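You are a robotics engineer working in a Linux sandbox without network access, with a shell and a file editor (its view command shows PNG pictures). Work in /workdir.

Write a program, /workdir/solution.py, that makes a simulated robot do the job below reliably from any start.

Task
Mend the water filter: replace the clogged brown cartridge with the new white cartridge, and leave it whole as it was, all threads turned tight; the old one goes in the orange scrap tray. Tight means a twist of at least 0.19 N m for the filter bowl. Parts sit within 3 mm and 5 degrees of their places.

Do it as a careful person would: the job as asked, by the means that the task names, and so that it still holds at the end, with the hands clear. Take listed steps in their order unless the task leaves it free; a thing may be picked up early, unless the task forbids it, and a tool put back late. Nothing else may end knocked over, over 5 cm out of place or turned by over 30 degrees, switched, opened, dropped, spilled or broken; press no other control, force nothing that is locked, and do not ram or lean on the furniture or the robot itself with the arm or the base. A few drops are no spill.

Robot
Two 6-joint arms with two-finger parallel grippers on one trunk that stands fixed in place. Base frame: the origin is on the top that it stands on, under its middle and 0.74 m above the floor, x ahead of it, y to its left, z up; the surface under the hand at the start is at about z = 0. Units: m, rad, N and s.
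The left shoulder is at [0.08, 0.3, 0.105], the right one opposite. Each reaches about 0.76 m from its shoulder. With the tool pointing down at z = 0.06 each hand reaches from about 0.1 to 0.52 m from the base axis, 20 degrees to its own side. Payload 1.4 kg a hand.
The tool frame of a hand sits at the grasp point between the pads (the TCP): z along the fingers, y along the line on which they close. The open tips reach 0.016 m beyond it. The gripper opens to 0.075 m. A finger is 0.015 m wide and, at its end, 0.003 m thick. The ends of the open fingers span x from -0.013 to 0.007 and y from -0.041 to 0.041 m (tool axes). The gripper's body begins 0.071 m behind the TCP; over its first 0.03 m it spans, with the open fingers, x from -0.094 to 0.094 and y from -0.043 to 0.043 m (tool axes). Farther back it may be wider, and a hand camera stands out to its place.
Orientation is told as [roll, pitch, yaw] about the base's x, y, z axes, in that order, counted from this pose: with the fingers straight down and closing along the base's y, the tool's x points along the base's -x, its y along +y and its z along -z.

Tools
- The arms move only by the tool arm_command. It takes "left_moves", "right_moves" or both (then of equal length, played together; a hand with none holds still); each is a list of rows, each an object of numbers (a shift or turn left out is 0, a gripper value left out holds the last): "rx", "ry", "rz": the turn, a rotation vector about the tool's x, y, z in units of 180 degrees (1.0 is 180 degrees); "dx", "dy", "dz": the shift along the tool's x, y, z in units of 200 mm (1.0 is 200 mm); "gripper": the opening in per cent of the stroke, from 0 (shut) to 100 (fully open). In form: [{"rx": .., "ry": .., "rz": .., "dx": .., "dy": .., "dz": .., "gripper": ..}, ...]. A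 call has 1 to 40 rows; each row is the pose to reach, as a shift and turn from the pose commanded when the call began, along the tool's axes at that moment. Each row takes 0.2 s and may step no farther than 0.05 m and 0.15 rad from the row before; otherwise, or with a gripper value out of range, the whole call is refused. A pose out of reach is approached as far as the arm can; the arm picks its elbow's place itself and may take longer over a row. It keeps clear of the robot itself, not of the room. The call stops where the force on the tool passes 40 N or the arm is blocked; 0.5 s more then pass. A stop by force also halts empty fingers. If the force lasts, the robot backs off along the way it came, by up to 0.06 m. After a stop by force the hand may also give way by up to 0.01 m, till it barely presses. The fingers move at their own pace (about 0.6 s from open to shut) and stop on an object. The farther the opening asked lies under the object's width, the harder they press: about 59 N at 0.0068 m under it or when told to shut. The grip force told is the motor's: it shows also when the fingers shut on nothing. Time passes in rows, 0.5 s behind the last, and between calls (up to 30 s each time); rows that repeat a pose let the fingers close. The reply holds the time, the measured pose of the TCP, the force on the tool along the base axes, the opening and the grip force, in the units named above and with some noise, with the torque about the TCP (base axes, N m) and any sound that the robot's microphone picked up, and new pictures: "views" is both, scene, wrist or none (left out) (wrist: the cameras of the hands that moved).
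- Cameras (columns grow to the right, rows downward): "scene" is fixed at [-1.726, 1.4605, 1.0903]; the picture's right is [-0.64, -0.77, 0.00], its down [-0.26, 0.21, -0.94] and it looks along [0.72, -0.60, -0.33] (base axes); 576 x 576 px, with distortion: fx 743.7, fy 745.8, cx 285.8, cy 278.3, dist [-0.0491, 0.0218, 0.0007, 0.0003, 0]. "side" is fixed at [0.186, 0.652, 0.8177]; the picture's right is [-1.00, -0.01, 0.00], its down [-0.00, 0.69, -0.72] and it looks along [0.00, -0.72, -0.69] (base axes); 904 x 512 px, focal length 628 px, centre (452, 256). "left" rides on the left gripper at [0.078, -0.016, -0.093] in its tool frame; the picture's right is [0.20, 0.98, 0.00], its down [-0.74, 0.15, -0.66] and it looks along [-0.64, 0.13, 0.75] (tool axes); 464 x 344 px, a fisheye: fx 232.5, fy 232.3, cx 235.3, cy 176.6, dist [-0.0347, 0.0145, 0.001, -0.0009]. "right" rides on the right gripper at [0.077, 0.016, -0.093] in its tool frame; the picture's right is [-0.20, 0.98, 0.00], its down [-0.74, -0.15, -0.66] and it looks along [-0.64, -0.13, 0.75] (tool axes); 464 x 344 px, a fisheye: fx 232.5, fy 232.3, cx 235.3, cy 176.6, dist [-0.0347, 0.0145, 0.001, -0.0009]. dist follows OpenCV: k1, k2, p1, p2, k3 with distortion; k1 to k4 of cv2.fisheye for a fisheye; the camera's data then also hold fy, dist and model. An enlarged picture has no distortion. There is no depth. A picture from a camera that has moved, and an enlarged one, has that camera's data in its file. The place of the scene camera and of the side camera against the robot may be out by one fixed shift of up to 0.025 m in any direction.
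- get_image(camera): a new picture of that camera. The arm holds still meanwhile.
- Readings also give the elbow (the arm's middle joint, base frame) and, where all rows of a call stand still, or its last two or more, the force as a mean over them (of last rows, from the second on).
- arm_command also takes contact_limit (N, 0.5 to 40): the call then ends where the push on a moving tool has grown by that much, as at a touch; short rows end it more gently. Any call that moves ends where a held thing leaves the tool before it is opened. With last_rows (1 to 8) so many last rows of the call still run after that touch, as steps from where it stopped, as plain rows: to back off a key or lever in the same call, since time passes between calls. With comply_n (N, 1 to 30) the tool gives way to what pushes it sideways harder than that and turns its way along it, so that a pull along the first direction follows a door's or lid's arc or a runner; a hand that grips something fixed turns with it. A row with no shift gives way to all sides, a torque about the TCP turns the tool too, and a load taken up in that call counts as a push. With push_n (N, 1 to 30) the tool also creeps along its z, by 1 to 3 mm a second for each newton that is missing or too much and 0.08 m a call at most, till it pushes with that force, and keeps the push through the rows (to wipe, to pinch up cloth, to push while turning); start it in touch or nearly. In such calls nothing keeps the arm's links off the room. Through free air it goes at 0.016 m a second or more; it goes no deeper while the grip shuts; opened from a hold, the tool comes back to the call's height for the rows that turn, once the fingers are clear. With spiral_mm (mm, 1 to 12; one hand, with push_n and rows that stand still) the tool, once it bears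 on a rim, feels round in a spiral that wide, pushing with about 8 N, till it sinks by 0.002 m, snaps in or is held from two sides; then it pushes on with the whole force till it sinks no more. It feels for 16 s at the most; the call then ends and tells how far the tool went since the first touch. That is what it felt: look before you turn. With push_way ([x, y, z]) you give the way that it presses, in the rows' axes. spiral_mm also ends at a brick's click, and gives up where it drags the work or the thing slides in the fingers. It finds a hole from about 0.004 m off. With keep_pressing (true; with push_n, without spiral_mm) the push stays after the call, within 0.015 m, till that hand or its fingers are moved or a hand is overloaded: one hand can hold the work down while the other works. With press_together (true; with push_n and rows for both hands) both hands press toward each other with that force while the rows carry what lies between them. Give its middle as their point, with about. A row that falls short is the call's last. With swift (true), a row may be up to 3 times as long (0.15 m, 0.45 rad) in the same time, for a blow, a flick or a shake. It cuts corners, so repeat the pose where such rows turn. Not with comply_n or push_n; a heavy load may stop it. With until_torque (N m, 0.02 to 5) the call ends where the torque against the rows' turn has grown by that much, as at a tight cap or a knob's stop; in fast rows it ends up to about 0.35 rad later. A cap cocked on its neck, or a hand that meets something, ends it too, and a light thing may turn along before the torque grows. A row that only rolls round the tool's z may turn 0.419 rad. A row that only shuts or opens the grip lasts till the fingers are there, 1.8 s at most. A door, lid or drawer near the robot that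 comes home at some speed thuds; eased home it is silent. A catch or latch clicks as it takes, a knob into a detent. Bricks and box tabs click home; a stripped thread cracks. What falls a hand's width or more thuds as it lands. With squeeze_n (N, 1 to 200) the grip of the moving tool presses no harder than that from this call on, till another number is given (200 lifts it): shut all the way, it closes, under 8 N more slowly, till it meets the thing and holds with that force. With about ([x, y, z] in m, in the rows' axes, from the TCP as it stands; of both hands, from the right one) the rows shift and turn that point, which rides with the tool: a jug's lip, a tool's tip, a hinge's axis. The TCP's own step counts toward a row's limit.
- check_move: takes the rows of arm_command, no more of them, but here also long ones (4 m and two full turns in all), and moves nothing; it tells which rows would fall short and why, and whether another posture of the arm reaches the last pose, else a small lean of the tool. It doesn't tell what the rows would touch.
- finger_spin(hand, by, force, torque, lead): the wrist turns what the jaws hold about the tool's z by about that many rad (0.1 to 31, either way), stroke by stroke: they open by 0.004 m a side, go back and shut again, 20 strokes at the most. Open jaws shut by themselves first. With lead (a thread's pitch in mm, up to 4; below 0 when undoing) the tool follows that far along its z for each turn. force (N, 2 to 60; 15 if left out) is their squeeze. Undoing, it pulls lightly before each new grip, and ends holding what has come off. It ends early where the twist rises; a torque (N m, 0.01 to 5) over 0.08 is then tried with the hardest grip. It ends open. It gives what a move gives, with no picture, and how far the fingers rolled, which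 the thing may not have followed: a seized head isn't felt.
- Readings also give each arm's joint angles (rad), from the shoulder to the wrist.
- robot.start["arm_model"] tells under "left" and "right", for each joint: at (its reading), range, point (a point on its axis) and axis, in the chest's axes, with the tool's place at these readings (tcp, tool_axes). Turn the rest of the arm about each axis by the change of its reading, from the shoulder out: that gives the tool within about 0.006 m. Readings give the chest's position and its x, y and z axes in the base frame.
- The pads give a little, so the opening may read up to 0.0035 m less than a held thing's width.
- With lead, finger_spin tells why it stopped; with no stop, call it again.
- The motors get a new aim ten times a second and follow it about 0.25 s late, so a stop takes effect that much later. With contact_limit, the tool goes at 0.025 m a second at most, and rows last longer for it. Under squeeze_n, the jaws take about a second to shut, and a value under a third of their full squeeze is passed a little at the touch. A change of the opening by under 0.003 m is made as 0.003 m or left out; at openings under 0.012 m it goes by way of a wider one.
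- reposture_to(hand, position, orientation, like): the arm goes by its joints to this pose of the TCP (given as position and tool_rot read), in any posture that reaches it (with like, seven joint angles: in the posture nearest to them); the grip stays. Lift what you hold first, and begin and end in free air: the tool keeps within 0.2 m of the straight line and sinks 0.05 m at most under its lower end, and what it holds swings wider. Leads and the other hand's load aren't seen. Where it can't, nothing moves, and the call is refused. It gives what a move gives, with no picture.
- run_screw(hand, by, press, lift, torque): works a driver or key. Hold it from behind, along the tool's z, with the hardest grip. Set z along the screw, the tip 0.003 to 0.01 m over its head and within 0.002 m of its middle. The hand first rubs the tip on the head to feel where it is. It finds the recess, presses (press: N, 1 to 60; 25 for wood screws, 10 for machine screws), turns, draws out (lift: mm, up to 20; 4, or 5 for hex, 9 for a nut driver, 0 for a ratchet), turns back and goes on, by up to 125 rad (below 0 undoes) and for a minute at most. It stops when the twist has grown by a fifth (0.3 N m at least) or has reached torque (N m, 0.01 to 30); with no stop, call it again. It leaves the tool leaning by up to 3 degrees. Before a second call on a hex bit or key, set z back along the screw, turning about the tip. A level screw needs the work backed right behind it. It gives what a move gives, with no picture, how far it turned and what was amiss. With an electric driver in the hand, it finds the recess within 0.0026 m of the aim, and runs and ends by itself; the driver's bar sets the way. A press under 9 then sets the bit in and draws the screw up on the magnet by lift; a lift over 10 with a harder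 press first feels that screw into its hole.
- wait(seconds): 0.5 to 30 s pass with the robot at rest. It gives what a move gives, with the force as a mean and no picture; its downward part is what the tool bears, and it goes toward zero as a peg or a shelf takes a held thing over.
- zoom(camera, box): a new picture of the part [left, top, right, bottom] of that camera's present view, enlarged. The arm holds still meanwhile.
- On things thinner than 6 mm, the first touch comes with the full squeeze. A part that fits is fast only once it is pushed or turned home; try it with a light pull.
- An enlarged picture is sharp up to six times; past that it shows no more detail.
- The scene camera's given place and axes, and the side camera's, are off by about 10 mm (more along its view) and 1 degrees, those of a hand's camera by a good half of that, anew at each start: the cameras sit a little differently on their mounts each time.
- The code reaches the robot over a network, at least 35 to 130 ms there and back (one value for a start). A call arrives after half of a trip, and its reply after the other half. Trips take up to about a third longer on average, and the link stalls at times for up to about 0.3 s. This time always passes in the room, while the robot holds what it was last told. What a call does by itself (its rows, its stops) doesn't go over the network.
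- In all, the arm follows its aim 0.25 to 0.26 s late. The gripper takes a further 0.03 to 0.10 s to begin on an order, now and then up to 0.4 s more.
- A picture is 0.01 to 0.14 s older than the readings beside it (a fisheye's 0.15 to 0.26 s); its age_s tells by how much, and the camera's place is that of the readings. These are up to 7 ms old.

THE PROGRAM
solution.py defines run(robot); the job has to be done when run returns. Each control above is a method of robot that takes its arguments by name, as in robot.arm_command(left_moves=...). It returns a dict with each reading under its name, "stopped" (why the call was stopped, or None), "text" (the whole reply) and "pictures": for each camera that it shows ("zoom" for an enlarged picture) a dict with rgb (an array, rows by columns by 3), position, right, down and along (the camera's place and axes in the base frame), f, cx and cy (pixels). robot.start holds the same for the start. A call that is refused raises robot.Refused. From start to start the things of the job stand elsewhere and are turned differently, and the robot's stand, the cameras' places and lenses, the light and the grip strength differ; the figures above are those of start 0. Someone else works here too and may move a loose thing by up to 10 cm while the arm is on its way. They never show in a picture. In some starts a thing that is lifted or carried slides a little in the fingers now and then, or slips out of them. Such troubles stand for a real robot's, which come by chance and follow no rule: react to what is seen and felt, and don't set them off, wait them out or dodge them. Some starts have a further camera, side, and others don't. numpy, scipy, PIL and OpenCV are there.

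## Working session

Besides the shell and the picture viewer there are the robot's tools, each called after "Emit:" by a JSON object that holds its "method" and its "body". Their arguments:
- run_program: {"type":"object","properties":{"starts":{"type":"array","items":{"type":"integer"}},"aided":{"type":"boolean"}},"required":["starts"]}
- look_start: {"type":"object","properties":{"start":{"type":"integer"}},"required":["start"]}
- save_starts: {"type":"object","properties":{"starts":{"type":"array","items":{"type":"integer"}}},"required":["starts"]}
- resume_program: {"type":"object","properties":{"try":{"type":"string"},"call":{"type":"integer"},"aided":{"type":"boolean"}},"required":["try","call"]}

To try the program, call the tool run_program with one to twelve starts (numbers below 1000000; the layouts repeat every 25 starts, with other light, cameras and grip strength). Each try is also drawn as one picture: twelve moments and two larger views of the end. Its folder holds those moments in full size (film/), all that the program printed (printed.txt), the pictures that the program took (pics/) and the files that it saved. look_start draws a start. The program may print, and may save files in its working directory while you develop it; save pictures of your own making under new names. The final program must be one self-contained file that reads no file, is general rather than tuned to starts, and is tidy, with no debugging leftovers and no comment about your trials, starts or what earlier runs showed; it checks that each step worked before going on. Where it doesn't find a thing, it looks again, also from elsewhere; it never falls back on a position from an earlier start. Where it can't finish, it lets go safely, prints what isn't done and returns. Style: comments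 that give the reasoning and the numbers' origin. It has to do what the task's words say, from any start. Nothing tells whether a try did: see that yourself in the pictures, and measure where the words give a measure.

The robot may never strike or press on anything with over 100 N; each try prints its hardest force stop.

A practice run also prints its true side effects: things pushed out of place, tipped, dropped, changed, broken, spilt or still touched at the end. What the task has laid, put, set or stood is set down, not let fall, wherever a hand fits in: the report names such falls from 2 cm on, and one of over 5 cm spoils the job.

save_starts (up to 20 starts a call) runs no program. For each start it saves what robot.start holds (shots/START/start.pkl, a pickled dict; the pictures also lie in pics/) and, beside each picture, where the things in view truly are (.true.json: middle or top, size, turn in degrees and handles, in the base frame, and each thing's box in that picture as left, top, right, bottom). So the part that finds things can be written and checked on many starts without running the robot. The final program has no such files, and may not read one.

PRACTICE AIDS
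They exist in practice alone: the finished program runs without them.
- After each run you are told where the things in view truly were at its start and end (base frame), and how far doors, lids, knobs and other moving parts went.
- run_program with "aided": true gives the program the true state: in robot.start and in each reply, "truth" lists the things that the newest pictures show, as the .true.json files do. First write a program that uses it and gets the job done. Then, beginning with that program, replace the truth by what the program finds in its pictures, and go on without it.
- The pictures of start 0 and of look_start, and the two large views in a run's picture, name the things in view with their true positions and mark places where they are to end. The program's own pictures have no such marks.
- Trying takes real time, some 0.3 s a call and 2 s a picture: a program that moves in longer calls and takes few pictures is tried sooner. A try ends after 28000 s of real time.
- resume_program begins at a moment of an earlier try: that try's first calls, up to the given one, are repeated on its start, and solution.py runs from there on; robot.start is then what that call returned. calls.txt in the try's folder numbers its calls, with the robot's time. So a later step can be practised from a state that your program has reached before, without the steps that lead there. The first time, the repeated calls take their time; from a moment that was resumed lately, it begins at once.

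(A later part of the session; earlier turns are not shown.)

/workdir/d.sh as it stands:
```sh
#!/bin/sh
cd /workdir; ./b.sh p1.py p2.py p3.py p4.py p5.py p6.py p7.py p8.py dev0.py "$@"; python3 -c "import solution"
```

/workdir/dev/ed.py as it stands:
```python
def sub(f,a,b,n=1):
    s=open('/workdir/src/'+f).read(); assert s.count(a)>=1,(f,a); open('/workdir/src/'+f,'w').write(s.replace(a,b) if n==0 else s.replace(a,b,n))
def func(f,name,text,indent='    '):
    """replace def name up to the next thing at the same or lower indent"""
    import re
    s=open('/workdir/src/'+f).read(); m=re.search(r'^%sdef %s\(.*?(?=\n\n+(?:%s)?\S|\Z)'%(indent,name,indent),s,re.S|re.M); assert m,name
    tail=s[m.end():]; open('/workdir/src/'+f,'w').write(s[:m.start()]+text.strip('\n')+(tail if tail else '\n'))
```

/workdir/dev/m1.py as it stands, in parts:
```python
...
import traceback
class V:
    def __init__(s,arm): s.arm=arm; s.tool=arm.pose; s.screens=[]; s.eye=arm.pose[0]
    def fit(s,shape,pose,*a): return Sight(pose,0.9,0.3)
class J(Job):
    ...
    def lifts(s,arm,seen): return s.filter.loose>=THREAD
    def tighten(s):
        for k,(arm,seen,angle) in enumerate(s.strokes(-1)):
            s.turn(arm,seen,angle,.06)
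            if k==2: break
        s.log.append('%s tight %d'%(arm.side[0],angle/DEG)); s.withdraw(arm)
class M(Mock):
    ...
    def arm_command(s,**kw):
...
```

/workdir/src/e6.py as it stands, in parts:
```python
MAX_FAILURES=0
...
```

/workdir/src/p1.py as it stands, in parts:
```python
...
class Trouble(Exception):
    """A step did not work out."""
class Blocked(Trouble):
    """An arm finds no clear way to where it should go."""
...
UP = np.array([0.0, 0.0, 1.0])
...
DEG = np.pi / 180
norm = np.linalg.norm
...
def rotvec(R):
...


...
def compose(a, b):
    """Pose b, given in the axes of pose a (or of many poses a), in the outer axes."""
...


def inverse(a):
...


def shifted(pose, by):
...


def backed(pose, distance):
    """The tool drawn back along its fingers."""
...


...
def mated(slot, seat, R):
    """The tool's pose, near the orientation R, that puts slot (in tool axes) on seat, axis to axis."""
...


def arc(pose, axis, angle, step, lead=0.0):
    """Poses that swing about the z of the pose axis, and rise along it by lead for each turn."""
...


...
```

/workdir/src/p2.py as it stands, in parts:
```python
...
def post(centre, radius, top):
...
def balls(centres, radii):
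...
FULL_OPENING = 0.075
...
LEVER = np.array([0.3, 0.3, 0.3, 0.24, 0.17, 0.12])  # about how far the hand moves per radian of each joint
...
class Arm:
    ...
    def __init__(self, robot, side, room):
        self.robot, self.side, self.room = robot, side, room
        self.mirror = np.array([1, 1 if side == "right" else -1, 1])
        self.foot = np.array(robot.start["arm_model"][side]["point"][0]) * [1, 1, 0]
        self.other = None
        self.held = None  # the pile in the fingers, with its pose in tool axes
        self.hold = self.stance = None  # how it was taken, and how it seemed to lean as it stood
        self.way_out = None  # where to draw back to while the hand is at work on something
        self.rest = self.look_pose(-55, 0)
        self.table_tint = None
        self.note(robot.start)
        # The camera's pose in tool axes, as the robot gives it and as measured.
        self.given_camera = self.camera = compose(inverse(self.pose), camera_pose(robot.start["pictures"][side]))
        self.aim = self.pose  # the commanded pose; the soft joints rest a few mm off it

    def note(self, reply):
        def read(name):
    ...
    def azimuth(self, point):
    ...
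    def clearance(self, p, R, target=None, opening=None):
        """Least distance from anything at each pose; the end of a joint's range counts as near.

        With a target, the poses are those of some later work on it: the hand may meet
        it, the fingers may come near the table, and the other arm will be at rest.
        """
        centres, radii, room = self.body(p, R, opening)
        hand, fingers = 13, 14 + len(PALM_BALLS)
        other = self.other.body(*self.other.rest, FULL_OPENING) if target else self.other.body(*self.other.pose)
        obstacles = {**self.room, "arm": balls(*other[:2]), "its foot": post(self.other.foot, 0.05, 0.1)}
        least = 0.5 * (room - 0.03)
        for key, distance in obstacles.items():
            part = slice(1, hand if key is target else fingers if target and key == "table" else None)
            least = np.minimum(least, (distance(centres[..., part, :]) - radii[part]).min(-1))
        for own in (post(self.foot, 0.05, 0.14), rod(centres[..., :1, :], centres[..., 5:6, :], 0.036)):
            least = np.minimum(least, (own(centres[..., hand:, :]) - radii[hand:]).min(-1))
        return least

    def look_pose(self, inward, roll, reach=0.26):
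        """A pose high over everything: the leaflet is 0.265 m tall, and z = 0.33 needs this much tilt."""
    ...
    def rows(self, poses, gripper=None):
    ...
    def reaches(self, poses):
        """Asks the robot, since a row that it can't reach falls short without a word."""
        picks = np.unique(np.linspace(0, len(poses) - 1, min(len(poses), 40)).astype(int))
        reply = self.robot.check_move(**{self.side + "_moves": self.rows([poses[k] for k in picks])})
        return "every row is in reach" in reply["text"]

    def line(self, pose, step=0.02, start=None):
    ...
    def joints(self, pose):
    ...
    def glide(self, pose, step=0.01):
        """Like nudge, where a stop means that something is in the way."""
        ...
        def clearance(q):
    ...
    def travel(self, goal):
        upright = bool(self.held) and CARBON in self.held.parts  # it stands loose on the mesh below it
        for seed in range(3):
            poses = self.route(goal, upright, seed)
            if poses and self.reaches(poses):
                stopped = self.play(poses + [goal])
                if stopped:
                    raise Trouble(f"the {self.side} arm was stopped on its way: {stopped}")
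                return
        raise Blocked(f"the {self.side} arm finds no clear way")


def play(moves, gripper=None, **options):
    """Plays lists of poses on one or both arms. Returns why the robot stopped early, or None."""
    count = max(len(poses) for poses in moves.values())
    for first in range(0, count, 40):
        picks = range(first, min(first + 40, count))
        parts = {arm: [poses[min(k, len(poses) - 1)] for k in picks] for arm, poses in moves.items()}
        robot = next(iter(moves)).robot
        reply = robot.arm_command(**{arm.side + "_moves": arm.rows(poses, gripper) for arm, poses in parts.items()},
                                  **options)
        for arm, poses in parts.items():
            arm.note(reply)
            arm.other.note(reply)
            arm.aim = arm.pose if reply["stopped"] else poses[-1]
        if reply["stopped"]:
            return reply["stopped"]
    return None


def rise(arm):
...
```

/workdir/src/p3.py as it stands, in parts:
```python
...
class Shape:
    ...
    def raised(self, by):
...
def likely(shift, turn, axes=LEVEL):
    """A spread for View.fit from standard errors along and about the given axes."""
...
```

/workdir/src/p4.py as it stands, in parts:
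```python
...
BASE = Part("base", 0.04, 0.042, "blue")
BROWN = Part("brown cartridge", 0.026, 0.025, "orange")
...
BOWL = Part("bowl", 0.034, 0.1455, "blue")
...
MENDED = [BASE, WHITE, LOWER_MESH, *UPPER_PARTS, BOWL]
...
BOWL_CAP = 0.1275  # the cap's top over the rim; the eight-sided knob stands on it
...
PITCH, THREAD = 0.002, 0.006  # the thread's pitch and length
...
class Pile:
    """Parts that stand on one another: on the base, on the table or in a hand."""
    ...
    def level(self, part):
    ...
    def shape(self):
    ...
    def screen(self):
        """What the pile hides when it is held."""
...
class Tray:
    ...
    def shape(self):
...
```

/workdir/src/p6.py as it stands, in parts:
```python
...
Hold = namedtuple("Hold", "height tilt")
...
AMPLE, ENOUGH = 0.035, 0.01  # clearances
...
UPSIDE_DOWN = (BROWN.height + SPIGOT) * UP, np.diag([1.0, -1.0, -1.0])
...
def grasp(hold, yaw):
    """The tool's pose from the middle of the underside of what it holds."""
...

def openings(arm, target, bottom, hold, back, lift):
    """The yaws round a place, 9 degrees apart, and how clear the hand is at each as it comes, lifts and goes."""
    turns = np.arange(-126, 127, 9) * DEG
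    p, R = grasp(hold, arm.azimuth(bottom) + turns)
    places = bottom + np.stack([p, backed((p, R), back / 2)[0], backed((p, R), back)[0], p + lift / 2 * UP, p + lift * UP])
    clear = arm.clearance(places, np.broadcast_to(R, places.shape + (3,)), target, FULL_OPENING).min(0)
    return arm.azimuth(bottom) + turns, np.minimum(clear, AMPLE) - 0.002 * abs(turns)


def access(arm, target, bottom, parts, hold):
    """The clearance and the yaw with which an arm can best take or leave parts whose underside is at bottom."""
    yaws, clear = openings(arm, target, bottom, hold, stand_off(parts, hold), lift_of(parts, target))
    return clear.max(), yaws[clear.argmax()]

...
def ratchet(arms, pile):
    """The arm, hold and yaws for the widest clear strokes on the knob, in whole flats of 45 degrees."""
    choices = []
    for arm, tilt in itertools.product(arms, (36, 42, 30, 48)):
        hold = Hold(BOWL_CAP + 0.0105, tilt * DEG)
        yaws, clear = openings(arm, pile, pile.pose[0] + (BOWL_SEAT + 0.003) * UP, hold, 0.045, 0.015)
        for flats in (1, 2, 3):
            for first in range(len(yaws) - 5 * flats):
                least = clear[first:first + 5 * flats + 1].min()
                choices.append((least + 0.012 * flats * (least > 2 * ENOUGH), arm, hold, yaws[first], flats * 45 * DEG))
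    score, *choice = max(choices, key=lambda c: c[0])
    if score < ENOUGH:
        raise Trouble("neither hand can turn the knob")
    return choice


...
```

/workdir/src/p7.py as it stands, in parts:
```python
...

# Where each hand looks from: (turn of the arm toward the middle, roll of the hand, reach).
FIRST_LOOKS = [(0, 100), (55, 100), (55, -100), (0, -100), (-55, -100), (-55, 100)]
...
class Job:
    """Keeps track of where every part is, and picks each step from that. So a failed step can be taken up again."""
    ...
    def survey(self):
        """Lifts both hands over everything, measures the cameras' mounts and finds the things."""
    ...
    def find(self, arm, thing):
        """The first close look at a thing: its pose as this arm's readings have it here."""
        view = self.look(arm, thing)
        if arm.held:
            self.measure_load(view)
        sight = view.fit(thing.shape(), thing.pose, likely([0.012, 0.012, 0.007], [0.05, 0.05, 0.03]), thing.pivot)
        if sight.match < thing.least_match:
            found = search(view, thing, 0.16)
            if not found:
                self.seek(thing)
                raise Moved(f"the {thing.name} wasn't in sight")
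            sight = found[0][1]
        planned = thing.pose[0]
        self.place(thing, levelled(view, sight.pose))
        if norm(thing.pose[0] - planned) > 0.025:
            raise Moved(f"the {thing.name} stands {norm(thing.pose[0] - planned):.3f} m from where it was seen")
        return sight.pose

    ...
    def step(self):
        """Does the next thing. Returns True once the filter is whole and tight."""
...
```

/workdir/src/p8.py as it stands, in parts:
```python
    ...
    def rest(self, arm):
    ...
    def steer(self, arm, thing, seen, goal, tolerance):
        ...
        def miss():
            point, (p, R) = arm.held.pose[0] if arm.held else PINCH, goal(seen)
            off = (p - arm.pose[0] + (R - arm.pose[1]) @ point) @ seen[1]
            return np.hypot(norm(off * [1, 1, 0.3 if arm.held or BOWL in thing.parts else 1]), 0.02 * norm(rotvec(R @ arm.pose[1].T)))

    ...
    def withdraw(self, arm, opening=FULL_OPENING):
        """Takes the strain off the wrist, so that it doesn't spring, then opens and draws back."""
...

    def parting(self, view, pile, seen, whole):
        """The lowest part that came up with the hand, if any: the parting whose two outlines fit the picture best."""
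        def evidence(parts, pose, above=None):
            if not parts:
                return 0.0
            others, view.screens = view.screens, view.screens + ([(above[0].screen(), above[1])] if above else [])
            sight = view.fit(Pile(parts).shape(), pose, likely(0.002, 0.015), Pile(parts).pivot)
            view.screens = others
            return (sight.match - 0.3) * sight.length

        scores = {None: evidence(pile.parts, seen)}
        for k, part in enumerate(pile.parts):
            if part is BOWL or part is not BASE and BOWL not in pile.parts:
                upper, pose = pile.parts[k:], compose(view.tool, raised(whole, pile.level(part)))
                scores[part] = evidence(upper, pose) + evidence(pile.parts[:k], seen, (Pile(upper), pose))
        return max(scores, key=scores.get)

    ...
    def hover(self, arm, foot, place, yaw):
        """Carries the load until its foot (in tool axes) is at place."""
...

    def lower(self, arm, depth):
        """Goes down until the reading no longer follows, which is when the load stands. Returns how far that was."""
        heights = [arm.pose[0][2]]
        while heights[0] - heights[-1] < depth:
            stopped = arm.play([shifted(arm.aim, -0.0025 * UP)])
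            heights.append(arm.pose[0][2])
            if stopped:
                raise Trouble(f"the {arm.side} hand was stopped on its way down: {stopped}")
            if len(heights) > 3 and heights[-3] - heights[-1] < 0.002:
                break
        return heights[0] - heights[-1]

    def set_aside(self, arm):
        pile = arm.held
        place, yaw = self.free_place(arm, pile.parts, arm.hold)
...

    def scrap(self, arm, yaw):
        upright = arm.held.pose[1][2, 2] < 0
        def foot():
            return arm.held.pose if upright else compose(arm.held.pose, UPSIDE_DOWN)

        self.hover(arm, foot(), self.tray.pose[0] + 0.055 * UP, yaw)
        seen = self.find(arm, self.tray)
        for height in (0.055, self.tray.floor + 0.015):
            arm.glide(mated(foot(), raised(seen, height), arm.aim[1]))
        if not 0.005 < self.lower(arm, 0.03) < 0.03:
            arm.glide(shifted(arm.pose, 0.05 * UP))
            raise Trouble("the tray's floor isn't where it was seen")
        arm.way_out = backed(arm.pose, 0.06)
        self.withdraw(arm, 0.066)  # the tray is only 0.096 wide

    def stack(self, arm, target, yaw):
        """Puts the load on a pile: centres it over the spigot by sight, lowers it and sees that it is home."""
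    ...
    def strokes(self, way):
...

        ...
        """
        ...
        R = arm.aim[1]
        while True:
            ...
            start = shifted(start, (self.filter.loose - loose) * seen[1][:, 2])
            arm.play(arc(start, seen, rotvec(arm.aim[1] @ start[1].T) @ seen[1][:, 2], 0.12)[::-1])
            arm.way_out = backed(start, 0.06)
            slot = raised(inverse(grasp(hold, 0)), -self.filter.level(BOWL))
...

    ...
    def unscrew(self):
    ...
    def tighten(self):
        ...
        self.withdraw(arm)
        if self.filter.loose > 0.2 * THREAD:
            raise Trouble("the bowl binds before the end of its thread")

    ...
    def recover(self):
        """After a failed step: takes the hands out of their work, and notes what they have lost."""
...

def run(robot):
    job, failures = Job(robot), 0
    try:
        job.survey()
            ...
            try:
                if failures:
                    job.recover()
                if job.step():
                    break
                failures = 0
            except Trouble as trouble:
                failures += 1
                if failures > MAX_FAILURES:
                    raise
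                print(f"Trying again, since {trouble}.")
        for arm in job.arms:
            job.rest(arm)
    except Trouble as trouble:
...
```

```bash
cd /workdir && cp -r src /tmp/src_bak1 && cat > /tmp/e.py <<'E'
exec(open('/workdir/dev/ed.py').read())
sub('p2.py','''        self.rest = self.look_pose(-55, 0)
''','''        self.rest = self.look_pose(-30, 0, 0.3)  # with the elbow over the foot, out of the other hand's way
        self.failed = []  # joint angles at which something went wrong
''')
sub('p2.py','''        obstacles = {**self.room, "arm": balls(*other[:2]), "its foot": post(self.other.foot, 0.05, 0.1)}
        least = 0.5 * (room - 0.03)
''','''        other[1][5] = 0.09  # the robot's own guard keeps this far from an elbow
        obstacles = {**self.room, "arm": balls(*other[:2]), "its foot": post(self.other.foot, 0.05, 0.1)}
        least = 0.3 * (room - 0.03)
''')
sub('p2.py','''        """Asks the robot, since a row that it can't reach falls short without a word."""
''','''        """Asks the robot, whose guard knows its shape better."""
''')
sub('p2.py','''                return
        raise Blocked(''','''                return
        self.failed.append(self.joints(goal))
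        raise Blocked(''')
func('p2.py','play','''
def play(moves, gripper=None, **options):
    """Plays lists of poses on one or both arms. Returns why the robot stopped or fell short, or None."""
    count, robot = max(len(poses) for poses in moves.values()), next(iter(moves)).robot
    for first in range(0, count, 40):
        picks = range(first, min(first + 40, count))
        parts = {arm: [poses[min(k, len(poses) - 1)] for k in picks] for arm, poses in moves.items()}
        reply = robot.arm_command(**{arm.side + "_moves": arm.rows(poses, gripper) for arm, poses in parts.items()},
                                  **options)
        stopped = reply["stopped"] or ("out of reach" if "out of reach" in reply["text"] else None)
        for arm, poses in parts.items():
            arm.note(reply)
            arm.other.note(reply)
            arm.aim = arm.pose if stopped else poses[-1]
        if stopped:
            return stopped
    return None
''',indent='')
func('p6.py','openings','''
def openings(arm, target, bottom, hold, back, lift):
    """The yaws round a place, 9 degrees apart, and how clear the hand is at each as it comes, lifts and goes."""
    turns = np.arange(-126, 127, 9) * DEG
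    p, R = grasp(hold, arm.azimuth(bottom) + turns)
    p = bottom + np.stack([p, backed((p, R), back / 2)[0], backed((p, R), back)[0], p + lift / 2 * UP, p + lift * UP])
    R = np.broadcast_to(R, p.shape + (3,))
    clear = np.minimum(arm.clearance(p, R, target, FULL_OPENING).min(0), AMPLE) - 0.002 * abs(turns)
    for failed in arm.failed:  # what went wrong once is tried again only if nothing else is left
        unlike = norm((arm.joints((p, R)) - failed) * LEVER, axis=-1).min(0)
        clear -= np.maximum(clear - ENOUGH, 0) * 0.9 * np.exp(-(unlike / 0.07)**2)
    return arm.azimuth(bottom) + turns, clear
''',indent='')
sub('p6.py','Hold(BOWL_CAP + 0.0105, tilt * DEG)','Hold(BOWL_CAP + 0.012, tilt * DEG)')
sub('p7.py','''        sight = view.fit(thing.shape(), thing.pose, likely([0.012, 0.012, 0.007], [0.05, 0.05, 0.03]), thing.pivot)
''','''        hand = compose(inverse(thing.pose), arm.pose)[0]  # about which its readings lean by 2 to 6 degrees
        sight = view.fit(thing.shape(), thing.pose, likely([0.012, 0.012, 0.007], [0.06, 0.06, 0.04]), hand)
''')
func('p8.py','parting','''
    def parting(self, view, pile, seen, whole):
        """The lowest part that came up with the hand, if any: that of the load whose outline fits the picture best."""
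        def evidence(parts, pose, chance):
            sight = view.fit(Pile(parts).shape(), pose, likely(0.002, 0.015), Pile(parts).pivot)
            return (sight.match - chance) * sight.length

        loads = {k: Pile(pile.parts[k:], compose(view.tool, raised(whole, pile.level(part))))
                 for k, part in enumerate(pile.parts) if part is BOWL or part is not BASE and BOWL not in pile.parts}
        k = max(loads, key=lambda k: evidence(loads[k].parts, loads[k].pose, 0.45))
        stayed, came = evidence(pile.parts, seen, 0.3), evidence(loads[k].parts, loads[k].pose, 0.3)
        view.screens.append((loads[k].screen(), loads[k].pose))
        return pile.parts[k] if came + (k and evidence(pile.parts[:k], seen, 0.3)) > stayed else None
''')
func('p8.py','lower','''
    def lower(self, arm, depth):
        """Goes down until the load stands: the reading no longer follows, or the force rises. Returns how far that was."""
        heights, forces = [arm.pose[0][2]], [arm.force[2]]
        while heights[0] - heights[-1] < depth:
            stopped = arm.play([shifted(arm.aim, -0.0025 * UP)])
            heights.append(arm.pose[0][2])
            forces.append(arm.force[2])
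            if stopped:
                raise Trouble(f"the {arm.side} hand was stopped on its way down: {stopped}")
            if len(heights) > 3 and (heights[-3] - heights[-1] < 0.002 or forces[-1] > np.median(forces[:-1]) + 7):
                break
        return heights[0] - heights[-1]
''')
sub('p8.py','0.3 if arm.held or BOWL in thing.parts else 1','0.3 if arm.held else 1')
sub('p8.py','''            arm.play(arc(start, seen, rotvec(arm.aim[1] @ start[1].T) @ seen[1][:, 2], 0.12)[::-1])
''','''            # The way back is 0.004 higher, or the open tips would drag the cap along.
            back = arc(shifted(start, 0.004 * seen[1][:, 2]), seen, rotvec(arm.aim[1] @ start[1].T) @ seen[1][:, 2], 0.12)
            arm.play(arm.line(back[-1]) + back[-2::-1] + [start])
''')
sub('p8.py','''            try:
                if failures:
                    job.recover()
                if job.step():
                    break
                failures = 0
            except Trouble as trouble:
                failures += 1
                if failures > MAX_FAILURES:''','''            try:
                job.recover()
                if job.step():
                    break
                failures = 0
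            except Trouble as trouble:
                failures += not isinstance(trouble, Moved)
                for arm in job.arms:
                    if not isinstance(trouble, Moved):
                        arm.failed.append(arm.joints(arm.pose))
                if failures > MAX_FAILURES:''')
E
python3 /tmp/e.py; sed -i 's/^    def tighten(s):/    def press(s,arm,way): pass\n    def tighten(s):/' dev/m1.py; sed -i 's/^class V:/MAX_FAILURES=2\nclass V:/' dev/m1.py; time sh dev/all.sh
```

```text
0 OK 548 303 9 l bowl t45; (0.29,0.05); l resin t30; (0.41,0.16); r white t0; (0.15,0.11); r brown t10; (0.15,-0.00); l brown t10; r white t10; l resin t30; l bowl t45; l tight -45
1 OK 421 212 5 r bowl t30; (0.57,-0.40); r resin t30; (0.10,-0.09); r brown t10; r white t10; r resin t30; r bowl t30; r tight -90
2 OK 425 211 12 r bowl t30; (0.07,0.14); r resin t30; (0.57,-0.28); r brown t10; r white t25; r resin t30; r bowl t37; r tight -90
3 OK 515 288 11 r bowl t60; (0.43,-0.12); r resin t42; (0.38,-0.31); l white t25; (0.10,0.47); l brown t10; l white t10; r resin t42; r bowl t52; r tight -45
4 OK 441 213 6 r bowl t37; (0.49,-0.14); r resin t30; (0.41,-0.34); l brown t10; l white t10; r resin t30; r bowl t37; r tight -90
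5 OK 476 229 20 r bowl t37; (0.27,-0.31); r resin t30; (0.43,-0.34); l white t25; (0.21,0.36); l brown t10; l white t10; r resin t30; r bowl t37; r tight -90
6 OK 447 217 6 l bowl t30; (0.27,0.25); l resin t30; (0.38,0.36); l brown t10; r white t25; l resin t30; l bowl t30; l tight -90
7 OK 487 231 12 l bowl t30; (0.27,0.22); l resin t30; (0.43,0.22); r white t25; (0.15,0.14); l brown t10; l white t10; l resin t30; l bowl t30; r tight -90
8 OK 441 214 7 r bowl t37; (0.46,-0.12); r resin t30; (0.49,-0.28); l brown t10; l white t10; r resin t30; r bowl t37; r tight -90
9 OK 494 275 9 r bowl t60; (0.41,-0.03); r resin t42; (0.43,-0.20); l brown t10; r white t36; r resin t42; r bowl t52; r tight -45
10 OK 446 215 9 r bowl t37; (0.38,-0.28); r resin t30; (0.24,-0.45); l brown t10; l white t10; r resin t30; r bowl t37; r tight -90
11 OK 468 227 9 r bowl t37; (0.29,-0.26); r resin t30; (0.46,-0.28); l white t25; (0.24,0.39); l brown t10; l white t10; r resin t30; r bowl t37; r tight -90
12 OK 457 216 7 r bowl t37; (0.32,-0.31); r resin t30; (0.49,-0.26); l brown t10; r white t25; r resin t30; r bowl t37; r tight -90
13 OK 485 232 16 l bowl t30; (0.27,0.36); l resin t30; (0.46,0.33); r white t0; (0.01,0.14); l brown t10; l white t25; l resin t30; l bowl t30; l tight -90
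14 OK 554 304 11 l bowl t45; (0.27,0.14); l resin t30; (0.43,0.16); r white t25; (0.15,0.02); r brown t10; (0.13,0.14); l brown t10; r white t10; l resin t30; l bowl t45; l tight -45
15 OK 440 216 7 r bowl t37; (0.38,-0.12); r resin t30; (0.41,-0.28); l brown t10; l white t10; r resin t30; r bowl t37; r tight -90
16 OK 505 236 10 l bowl t30; (0.27,0.14); l resin t30; (0.41,0.22); r white t10; (0.13,0.14); l brown t10; r white t10; l resin t30; l bowl t30; r tight -90
17 OK 515 234 19 l bowl t30; (0.27,0.28); l resin t30; (0.43,0.28); r white t0; (0.15,0.14); l brown t10; r white t10; l resin t30; l bowl t30; r tight -90
18 OK 502 233 35 l bowl t30; (0.24,0.42); l resin t30; (0.41,0.47); r white t10; (0.13,-0.14); l brown t10; r white t10; l resin t30; l bowl t30; l tight -90
19 OK 583 309 37 r bowl t60; (0.35,-0.28); r resin t42; (0.32,-0.45); r white t0; (0.49,-0.37); l brown t10; (0.15,0.05); r lower t10; r white t36; r resin t42; r bowl t52; r tight -45
20 OK 484 272 10 r bowl t60; (0.46,-0.12); r resin t42; (0.41,-0.31); l brown t10; l white t10; r resin t42; r bowl t52; r tight -45
21 OK 465 226 7 r bowl t37; (0.38,-0.12); r resin t30; (0.41,-0.28); l white t36; (0.21,0.42); l brown t10; l white t10; r resin t30; r bowl t37; r tight -90
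22 OK 488 274 12 r bowl t60; (0.38,-0.17); r resin t42; (0.38,-0.34); l brown t10; l white t10; r resin t42; r bowl t52; r tight -45
23 OK 453 216 6 r bowl t37; (0.46,-0.20); r resin t30; (0.29,-0.40); l brown t10; r white t25; r resin t30; r bowl t37; r tight -90
24 OK 440 215 6 r bowl t37; (0.41,-0.12); r resin t30; (0.38,-0.31); l brown t10; l white t10; r resin t30; r bowl t37; r tight -90
real	2m55.972s
user	4m48.384s
sys	0m0.770s
```

```bash
cd /workdir && cat > /tmp/e.py <<'E'
exec(open('/workdir/dev/ed.py').read())
func('p8.py','scrap','''
    def scrap(self, arm, yaw):
        def foot():
            return arm.held.pose if arm.held.pose[1][2, 2] < 0 else compose(arm.held.pose, UPSIDE_DOWN)

        self.hover(arm, foot(), self.tray.pose[0] + 0.055 * UP, yaw)
        seen, arm.way_out = self.find(arm, self.tray), arm.aim
        for height in (0.055, self.tray.floor + 0.015):
            arm.glide(mated(foot(), raised(seen, height), arm.aim[1]))
            seen = self.sight(arm, self.tray, seen)
        if not 0.005 < self.lower(arm, 0.03) < 0.03:
            raise Trouble("the tray's floor isn't where it was seen")
        arm.way_out = backed(arm.pose, 0.06)
        self.withdraw(arm, 0.066)  # the tray is only 0.11 wide
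''')
sub('p8.py','''        if self.filter.loose > 0.2 * THREAD:
''','''        if self.filter.loose > THREAD / 2:
            self.unscrew()
''')
s=open('/workdir/src/p8.py').read(); s=s[:s.index('\n\ndef run(robot):')]
s+='''
    def work(self):
        """Goes from step to step. A thing that has moved calls for a new plan; a failure also for a new way."""
        failures = 0
        for _ in range(MAX_STEPS):
            try:
                self.recover()
                if self.step():
                    return
                failures = 0
            except Moved as trouble:
                print(f"Planning anew: {trouble}.")
            except (Trouble, self.robot.Refused) as trouble:
                failures += 1
                if failures > MAX_FAILURES:
                    raise
                print(f"Trying again: {trouble}.")
                for arm in self.arms:
                    arm.failed.append(arm.joints(arm.pose))
        raise Trouble("the job takes too many steps")

    def clear_hands(self):
        """Sets down whatever is still held, and takes the hands away."""
        for arm in self.arms * 3:
            try:
                self.recover()
                if arm.held:
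                    self.set_aside(arm)
                self.rest(arm)
            except (Trouble, self.robot.Refused) as trouble:
                print(f"The {arm.side} hand isn't clear yet: {trouble}.")

    def undone(self):
        at_hand = [part for pile in self.piles + [arm.held for arm in self.arms if arm.held] for part in pile.parts]
        missing = [part.name for part in MENDED if part not in self.filter.parts]
        return (["the brown cartridge isn't in the tray"] * (BROWN in at_hand)
                + [f"the filter lacks the {', '.join(missing)}"] * bool(missing) + ["the bowl isn't tight"] * (not missing))


def run(robot):
    job = Job(robot)
    try:
        job.survey()
        job.work()
        print("Done: the filter is whole and tight, and the brown cartridge is in the tray.")
    except (Trouble, robot.Refused) as trouble:
        print(f"Not done, since {trouble}: {'; '.join(job.undone())}.")
    job.clear_hands()
'''
open('/workdir/src/p8.py','w').write(s)
sub('p7.py','''# Where each hand looks from''','''MAX_STEPS, MAX_FAILURES = 80, 5  # the job takes 17 to 21 steps if all goes well; failures count in a row

# Where each hand looks from''')
E
python3 /tmp/e.py; ./d.sh x0.py; cat src/x0.py
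```

```text
MAX_FAILURES = 2
```

Emit:
{"method": "run_program", "body": {"starts": [25,26,31,33,34,27], "aided": true}}

```text
start 25: the program ran to its end; ended at 1172 s after 912 calls; force stops 0; side effects: none; picture: runs/029_start25/film.png
truly, at the start (base frame, m): white cartridge middle [0.204, -0.325, 0.016], turned 175.0 degrees; mesh screen middle [0.165, -0.17, 0.076], turned -90.0 degrees; resin cartridge middle [0.165, -0.17, 0.093], turned -90.0 degrees; mesh screen middle [0.165, -0.17, 0.111], turned -90.0 degrees; carbon cartridge middle [0.165, -0.17, 0.128], turned -90.0 degrees; top strainer middle [0.165, -0.17, 0.146], turned -90.0 degrees; filter bowl middle [0.165, -0.17, 0.107], turned -90.0 degrees; clogged brown cartridge middle [0.165, -0.17, 0.058], turned -90.0 degrees; orange scrap tray top [0.141, -0.47, 0.004], turned -70.0 degrees; filter leaflet middle [0.425, -0.291, 0.133], turned -81.0 degrees; orange scrap tray middle [0.141, -0.47, 0.014], turned -70.0 degrees
truly, at the end (base frame, m): white cartridge middle [0.165, -0.169, 0.058], turned 144.0 degrees; mesh screen middle [0.165, -0.169, 0.076], turned -24.0 degrees; resin cartridge middle [0.165, -0.168, 0.093], turned -84.0 degrees; mesh screen middle [0.165, -0.168, 0.111], turned -84.0 degrees; carbon cartridge middle [0.165, -0.169, 0.128], turned -84.0 degrees; top strainer middle [0.165, -0.169, 0.146], turned -84.0 degrees; filter bowl middle [0.165, -0.17, 0.107], turned -62.0 degrees; clogged brown cartridge middle [0.137, -0.473, 0.02], turned 168.0 degrees; filter leaflet middle [0.425, -0.291, 0.133], turned -81.0 degrees; orange scrap tray middle [0.141, -0.47, 0.014], turned -70.0 degrees
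Planning anew: the white cartridge stands 0.066 m from where it was seen.
Planning anew: the scrap tray stands 0.028 m from where it was seen.
Trying again: the right hand stays 0.0031 m off its place at the white cartridge.
Trying again: the left hand stays 0.0036 m off its place at the filter.
Trying again: the left hand stays 0.0084 m off its place at the filter.
Done: the filter is whole and tight, and the brown cartridge is in the tray.

start 26: the program ran to its end; ended at 458 s after 324 calls; force stops 2, the hardest at 51 N; side effects: wf screen0 is still touched; wf clogged was dropped, not set down; picture: runs/029_start26/film.png
truly, at the start (base frame, m): white cartridge middle [0.218, -0.14, 0.016], turned -98.0 degrees; mesh screen middle [0.4, -0.279, 0.076], turned 135.0 degrees; resin cartridge middle [0.4, -0.279, 0.093], turned 135.0 degrees; mesh screen middle [0.4, -0.279, 0.111], turned 135.0 degrees; carbon cartridge middle [0.4, -0.279, 0.128], turned 135.0 degrees; top strainer middle [0.4, -0.279, 0.146], turned 135.0 degrees; filter bowl middle [0.4, -0.279, 0.107], turned 135.0 degrees; clogged brown cartridge middle [0.4, -0.279, 0.058], turned 135.0 degrees; orange scrap tray top [0.38, -0.028, 0.004], turned -41.0 degrees; filter leaflet middle [0.243, -0.589, 0.133], turned 131.0 degrees; orange scrap tray middle [0.38, -0.028, 0.014], turned -41.0 degrees
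truly, at the end (base frame, m): white cartridge middle [0.218, -0.14, 0.016], turned -98.0 degrees; mesh screen middle [0.062, -0.547, 0.549], turned 55.0 degrees; resin cartridge middle [0.607, -0.367, 0.016], turned 106.0 degrees; mesh screen middle [0.607, -0.367, 0.034], turned 106.0 degrees; carbon cartridge middle [0.607, -0.366, 0.051], turned 107.0 degrees; top strainer middle [0.607, -0.366, 0.069], turned 107.0 degrees; filter bowl middle [0.511, -0.168, 0.073], turned -97.0 degrees; clogged brown cartridge middle [0.14, -0.306, 0.016], turned -99.0 degrees; orange scrap tray top [0.38, -0.028, 0.004], turned -41.0 degrees
Trying again: the brown cartridge didn't come off the mesh.
Trying again: the brown cartridge can't be made out from the other hand.
Not done, since the brown cartridge can't be made out from the other hand: the brown cartridge isn't in the tray; the filter lacks the white cartridge, lower mesh, resin cartridge, upper mesh, carbon cartridge, strainer, bowl.
The right hand isn't clear yet: the right arm was stopped on its way: stopped in row 36 (right hand): the arm was blocked (forearm on something outside); the commanded pose is now the measured one.
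The right hand isn't clear yet: the right arm was stopped on its way: stopped in row 6 (right hand): the force on the tool passed its limit at 40 N (the readings are from after the stop); the commanded pose is now the measured one.
The right hand isn't clear yet: the right arm was stopped on its way: stopped in row 3 (right hand): the force on the tool passed its limit at 51 N (the readings are from after the stop); the commanded pose is now the measured one.

start 31: the program ran to its end; ended at 828 s after 590 calls; force stops 0; side effects: none; picture: runs/029_start31/film.png
truly, at the start (base frame, m): white cartridge middle [0.07, -0.084, 0.016], turned 20.0 degrees; mesh screen middle [0.165, 0.03, 0.076], turned -90.0 degrees; resin cartridge middle [0.165, 0.03, 0.093], turned -90.0 degrees; mesh screen middle [0.165, 0.03, 0.111], turned -90.0 degrees; carbon cartridge middle [0.165, 0.03, 0.128], turned -90.0 degrees; top strainer middle [0.165, 0.03, 0.146], turned -90.0 degrees; filter bowl middle [0.165, 0.03, 0.107], turned -90.0 degrees; clogged brown cartridge middle [0.165, 0.03, 0.058], turned -90.0 degrees; orange scrap tray top [0.249, -0.182, 0.004], turned 90.0 degrees; orange scrap tray middle [0.249, -0.182, 0.014], turned 90.0 degrees; filter leaflet middle [0.503, -0.001, 0.133], turned -94.0 degrees
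truly, at the end (base frame, m): white cartridge middle [0.165, 0.031, 0.058], turned -66.0 degrees; mesh screen middle [0.165, 0.031, 0.076], turned 167.0 degrees; resin cartridge middle [0.166, 0.031, 0.093], turned -90.0 degrees; mesh screen middle [0.166, 0.03, 0.111], turned -90.0 degrees; carbon cartridge middle [0.166, 0.031, 0.128], turned -90.0 degrees; top strainer middle [0.166, 0.031, 0.146], turned -90.0 degrees; filter bowl middle [0.165, 0.03, 0.107], turned -27.0 degrees; clogged brown cartridge middle [0.25, -0.183, 0.02], turned 47.0 degrees; orange scrap tray top [0.249, -0.182, 0.004], turned 90.0 degrees; orange scrap tray middle [0.249, -0.182, 0.014], turned 90.0 degrees
Done: the filter is whole and tight, and the brown cartridge is in the tray.

start 33: the program ran to its end; ended at 576 s after 427 calls; force stops 0; side effects: none; picture: runs/029_start33/film.png
truly, at the start (base frame, m): white cartridge middle [0.151, -0.113, 0.016], turned -131.0 degrees; mesh screen middle [0.165, 0.13, 0.076], turned -90.0 degrees; resin cartridge middle [0.165, 0.13, 0.093], turned -90.0 degrees; mesh screen middle [0.165, 0.13, 0.111], turned -90.0 degrees; carbon cartridge middle [0.165, 0.13, 0.128], turned -90.0 degrees; top strainer middle [0.165, 0.13, 0.146], turned -90.0 degrees; filter bowl middle [0.165, 0.13, 0.107], turned -90.0 degrees; clogged brown cartridge middle [0.165, 0.13, 0.058], turned -90.0 degrees; orange scrap tray top [0.282, -0.196, 0.004], turned -75.0 degrees; filter leaflet middle [0.463, 0.232, 0.133], turned -85.0 degrees; orange scrap tray middle [0.282, -0.196, 0.014], turned -75.0 degrees
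truly, at the end (base frame, m): white cartridge middle [0.151, -0.114, 0.016], turned -131.0 degrees; mesh screen middle [0.151, -0.113, 0.034], turned -129.0 degrees; resin cartridge middle [0.354, -0.375, 0.016], turned -179.0 degrees; carbon cartridge middle [0.354, -0.376, 0.051], turned -180.0 degrees; filter bowl middle [0.489, -0.14, 0.073], turned -14.0 degrees; clogged brown cartridge middle [0.077, 0.144, 0.016], turned -133.0 degrees; orange scrap tray top [0.282, -0.196, 0.004], turned -75.0 degrees; filter leaflet middle [0.463, 0.232, 0.133], turned -85.0 degrees; orange scrap tray middle [0.282, -0.196, 0.014], turned -75.0 degrees
Trying again: the brown cartridge can't be made out in the hand.
Planning anew: the brown cartridge wasn't in sight.
Trying again: neither hand gets at the brown cartridge.
Trying again: neither hand gets at the brown cartridge.
Not done, since neither hand gets at the brown cartridge: the brown cartridge isn't in the tray; the filter lacks the white cartridge, lower mesh, resin cartridge, upper mesh, carbon cartridge, strainer, bowl.

start 34: the program ran to its end; ended at 762 s after 647 calls; force stops 1, the hardest at 40 N; side effects: none; picture: runs/029_start34/film.png
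truly, at the start (base frame, m): white cartridge middle [0.044, 0.143, 0.016], turned 126.0 degrees; mesh screen middle [0.165, 0.23, 0.076], turned -90.0 degrees; resin cartridge middle [0.165, 0.229, 0.093], turned -91.0 degrees; mesh screen middle [0.166, 0.229, 0.111], turned -91.0 degrees; carbon cartridge middle [0.166, 0.228, 0.128], turned -94.0 degrees; top strainer middle [0.166, 0.229, 0.146], turned -93.0 degrees; filter bowl middle [0.165, 0.23, 0.107], turned -87.0 degrees; clogged brown cartridge middle [0.165, 0.23, 0.058], turned -90.0 degrees; filter leaflet middle [0.415, 0.351, 0.133], turned -89.0 degrees; orange scrap tray middle [0.174, -0.022, 0.014], turned 20.0 degrees
truly, at the end (base frame, m): 
Trying again: the place meant for the bowl isn't bare table.
Trying again: the place meant for the bowl isn't bare table.
Trying again: the right arm was stopped on its way: stopped in row 34 (right hand): the force on the tool passed its limit at 40 N (the readings are from after the stop); the commanded pose is now the measured one.
Trying again: neither hand can turn the knob.
Trying again: neither hand can turn the knob.
Not done, since neither hand can turn the knob: the bowl isn't tight.

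start 27: the program ran to its end; ended at 369 s after 213 calls; force stops 5, the hardest at 66 N; side effects: wf bowl is still touched; picture: runs/029_start27/film.png
truly, at the start (base frame, m): white cartridge middle [0.351, -0.107, 0.016], turned -36.0 degrees; mesh screen middle [0.4, -0.279, 0.076], turned 135.0 degrees; resin cartridge middle [0.4, -0.279, 0.093], turned 135.0 degrees; mesh screen middle [0.4, -0.279, 0.111], turned 135.0 degrees; carbon cartridge middle [0.4, -0.279, 0.128], turned 135.0 degrees; top strainer middle [0.4, -0.279, 0.146], turned 135.0 degrees; filter bowl middle [0.4, -0.279, 0.107], turned 135.0 degrees; clogged brown cartridge middle [0.4, -0.279, 0.058], turned 135.0 degrees; orange scrap tray top [0.161, -0.018, 0.004], turned 130.0 degrees; filter leaflet middle [0.307, -0.521, 0.133], turned 154.0 degrees; orange scrap tray middle [0.161, -0.018, 0.014], turned 130.0 degrees
truly, at the end (base frame, m): white cartridge middle [0.351, -0.107, 0.016], turned -36.0 degrees; mesh screen middle [0.399, -0.279, 0.076], turned 135.0 degrees; resin cartridge middle [0.4, -0.28, 0.093], turned 136.0 degrees; mesh screen middle [0.4, -0.28, 0.111], turned 136.0 degrees; carbon cartridge middle [0.399, -0.28, 0.128], turned 136.0 degrees; top strainer middle [0.399, -0.28, 0.146], turned 136.0 degrees; filter bowl middle [0.047, -0.557, 0.337], turned 124.0 degrees; clogged brown cartridge middle [0.399, -0.279, 0.058], turned 135.0 degrees; orange scrap tray top [0.161, -0.018, 0.004], turned 130.0 degrees; filter leaflet middle [0.307, -0.52, 0.133], turned 154.0 degrees
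Trying again: the place meant for the bowl isn't bare table.
Trying again: the right arm was stopped on its way: stopped in row 8 (right hand): the force on the tool passed its limit at 56 N (the readings are from after the stop); the commanded pose is now the measured one.
Not done, since the right arm was stopped on its way: stopped in row 7 (right hand): the force on the tool passed its limit at 50 N (the readings are from after the stop); the commanded pose is now the measured one: the brown cartridge isn't in the tray; the filter lacks the white cartridge, bowl.
The right hand isn't clear yet: the right arm was stopped on its way: stopped in row 4 (right hand): the force on the tool passed its limit at 56 N (the readings are from after the stop); the commanded pose is now the measured one.
The right hand isn't clear yet: the right arm was stopped on its way: stopped in row 4 (right hand): the force on the tool passed its limit at 62 N (the readings are from after the stop); the commanded pose is now the measured one.
The right hand isn't clear yet: the right arm was stopped on its way: stopped in row 3 (right hand): the force on the tool passed its limit at 66 N (the readings are from after the stop); the commanded pose is now the measured one.
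```

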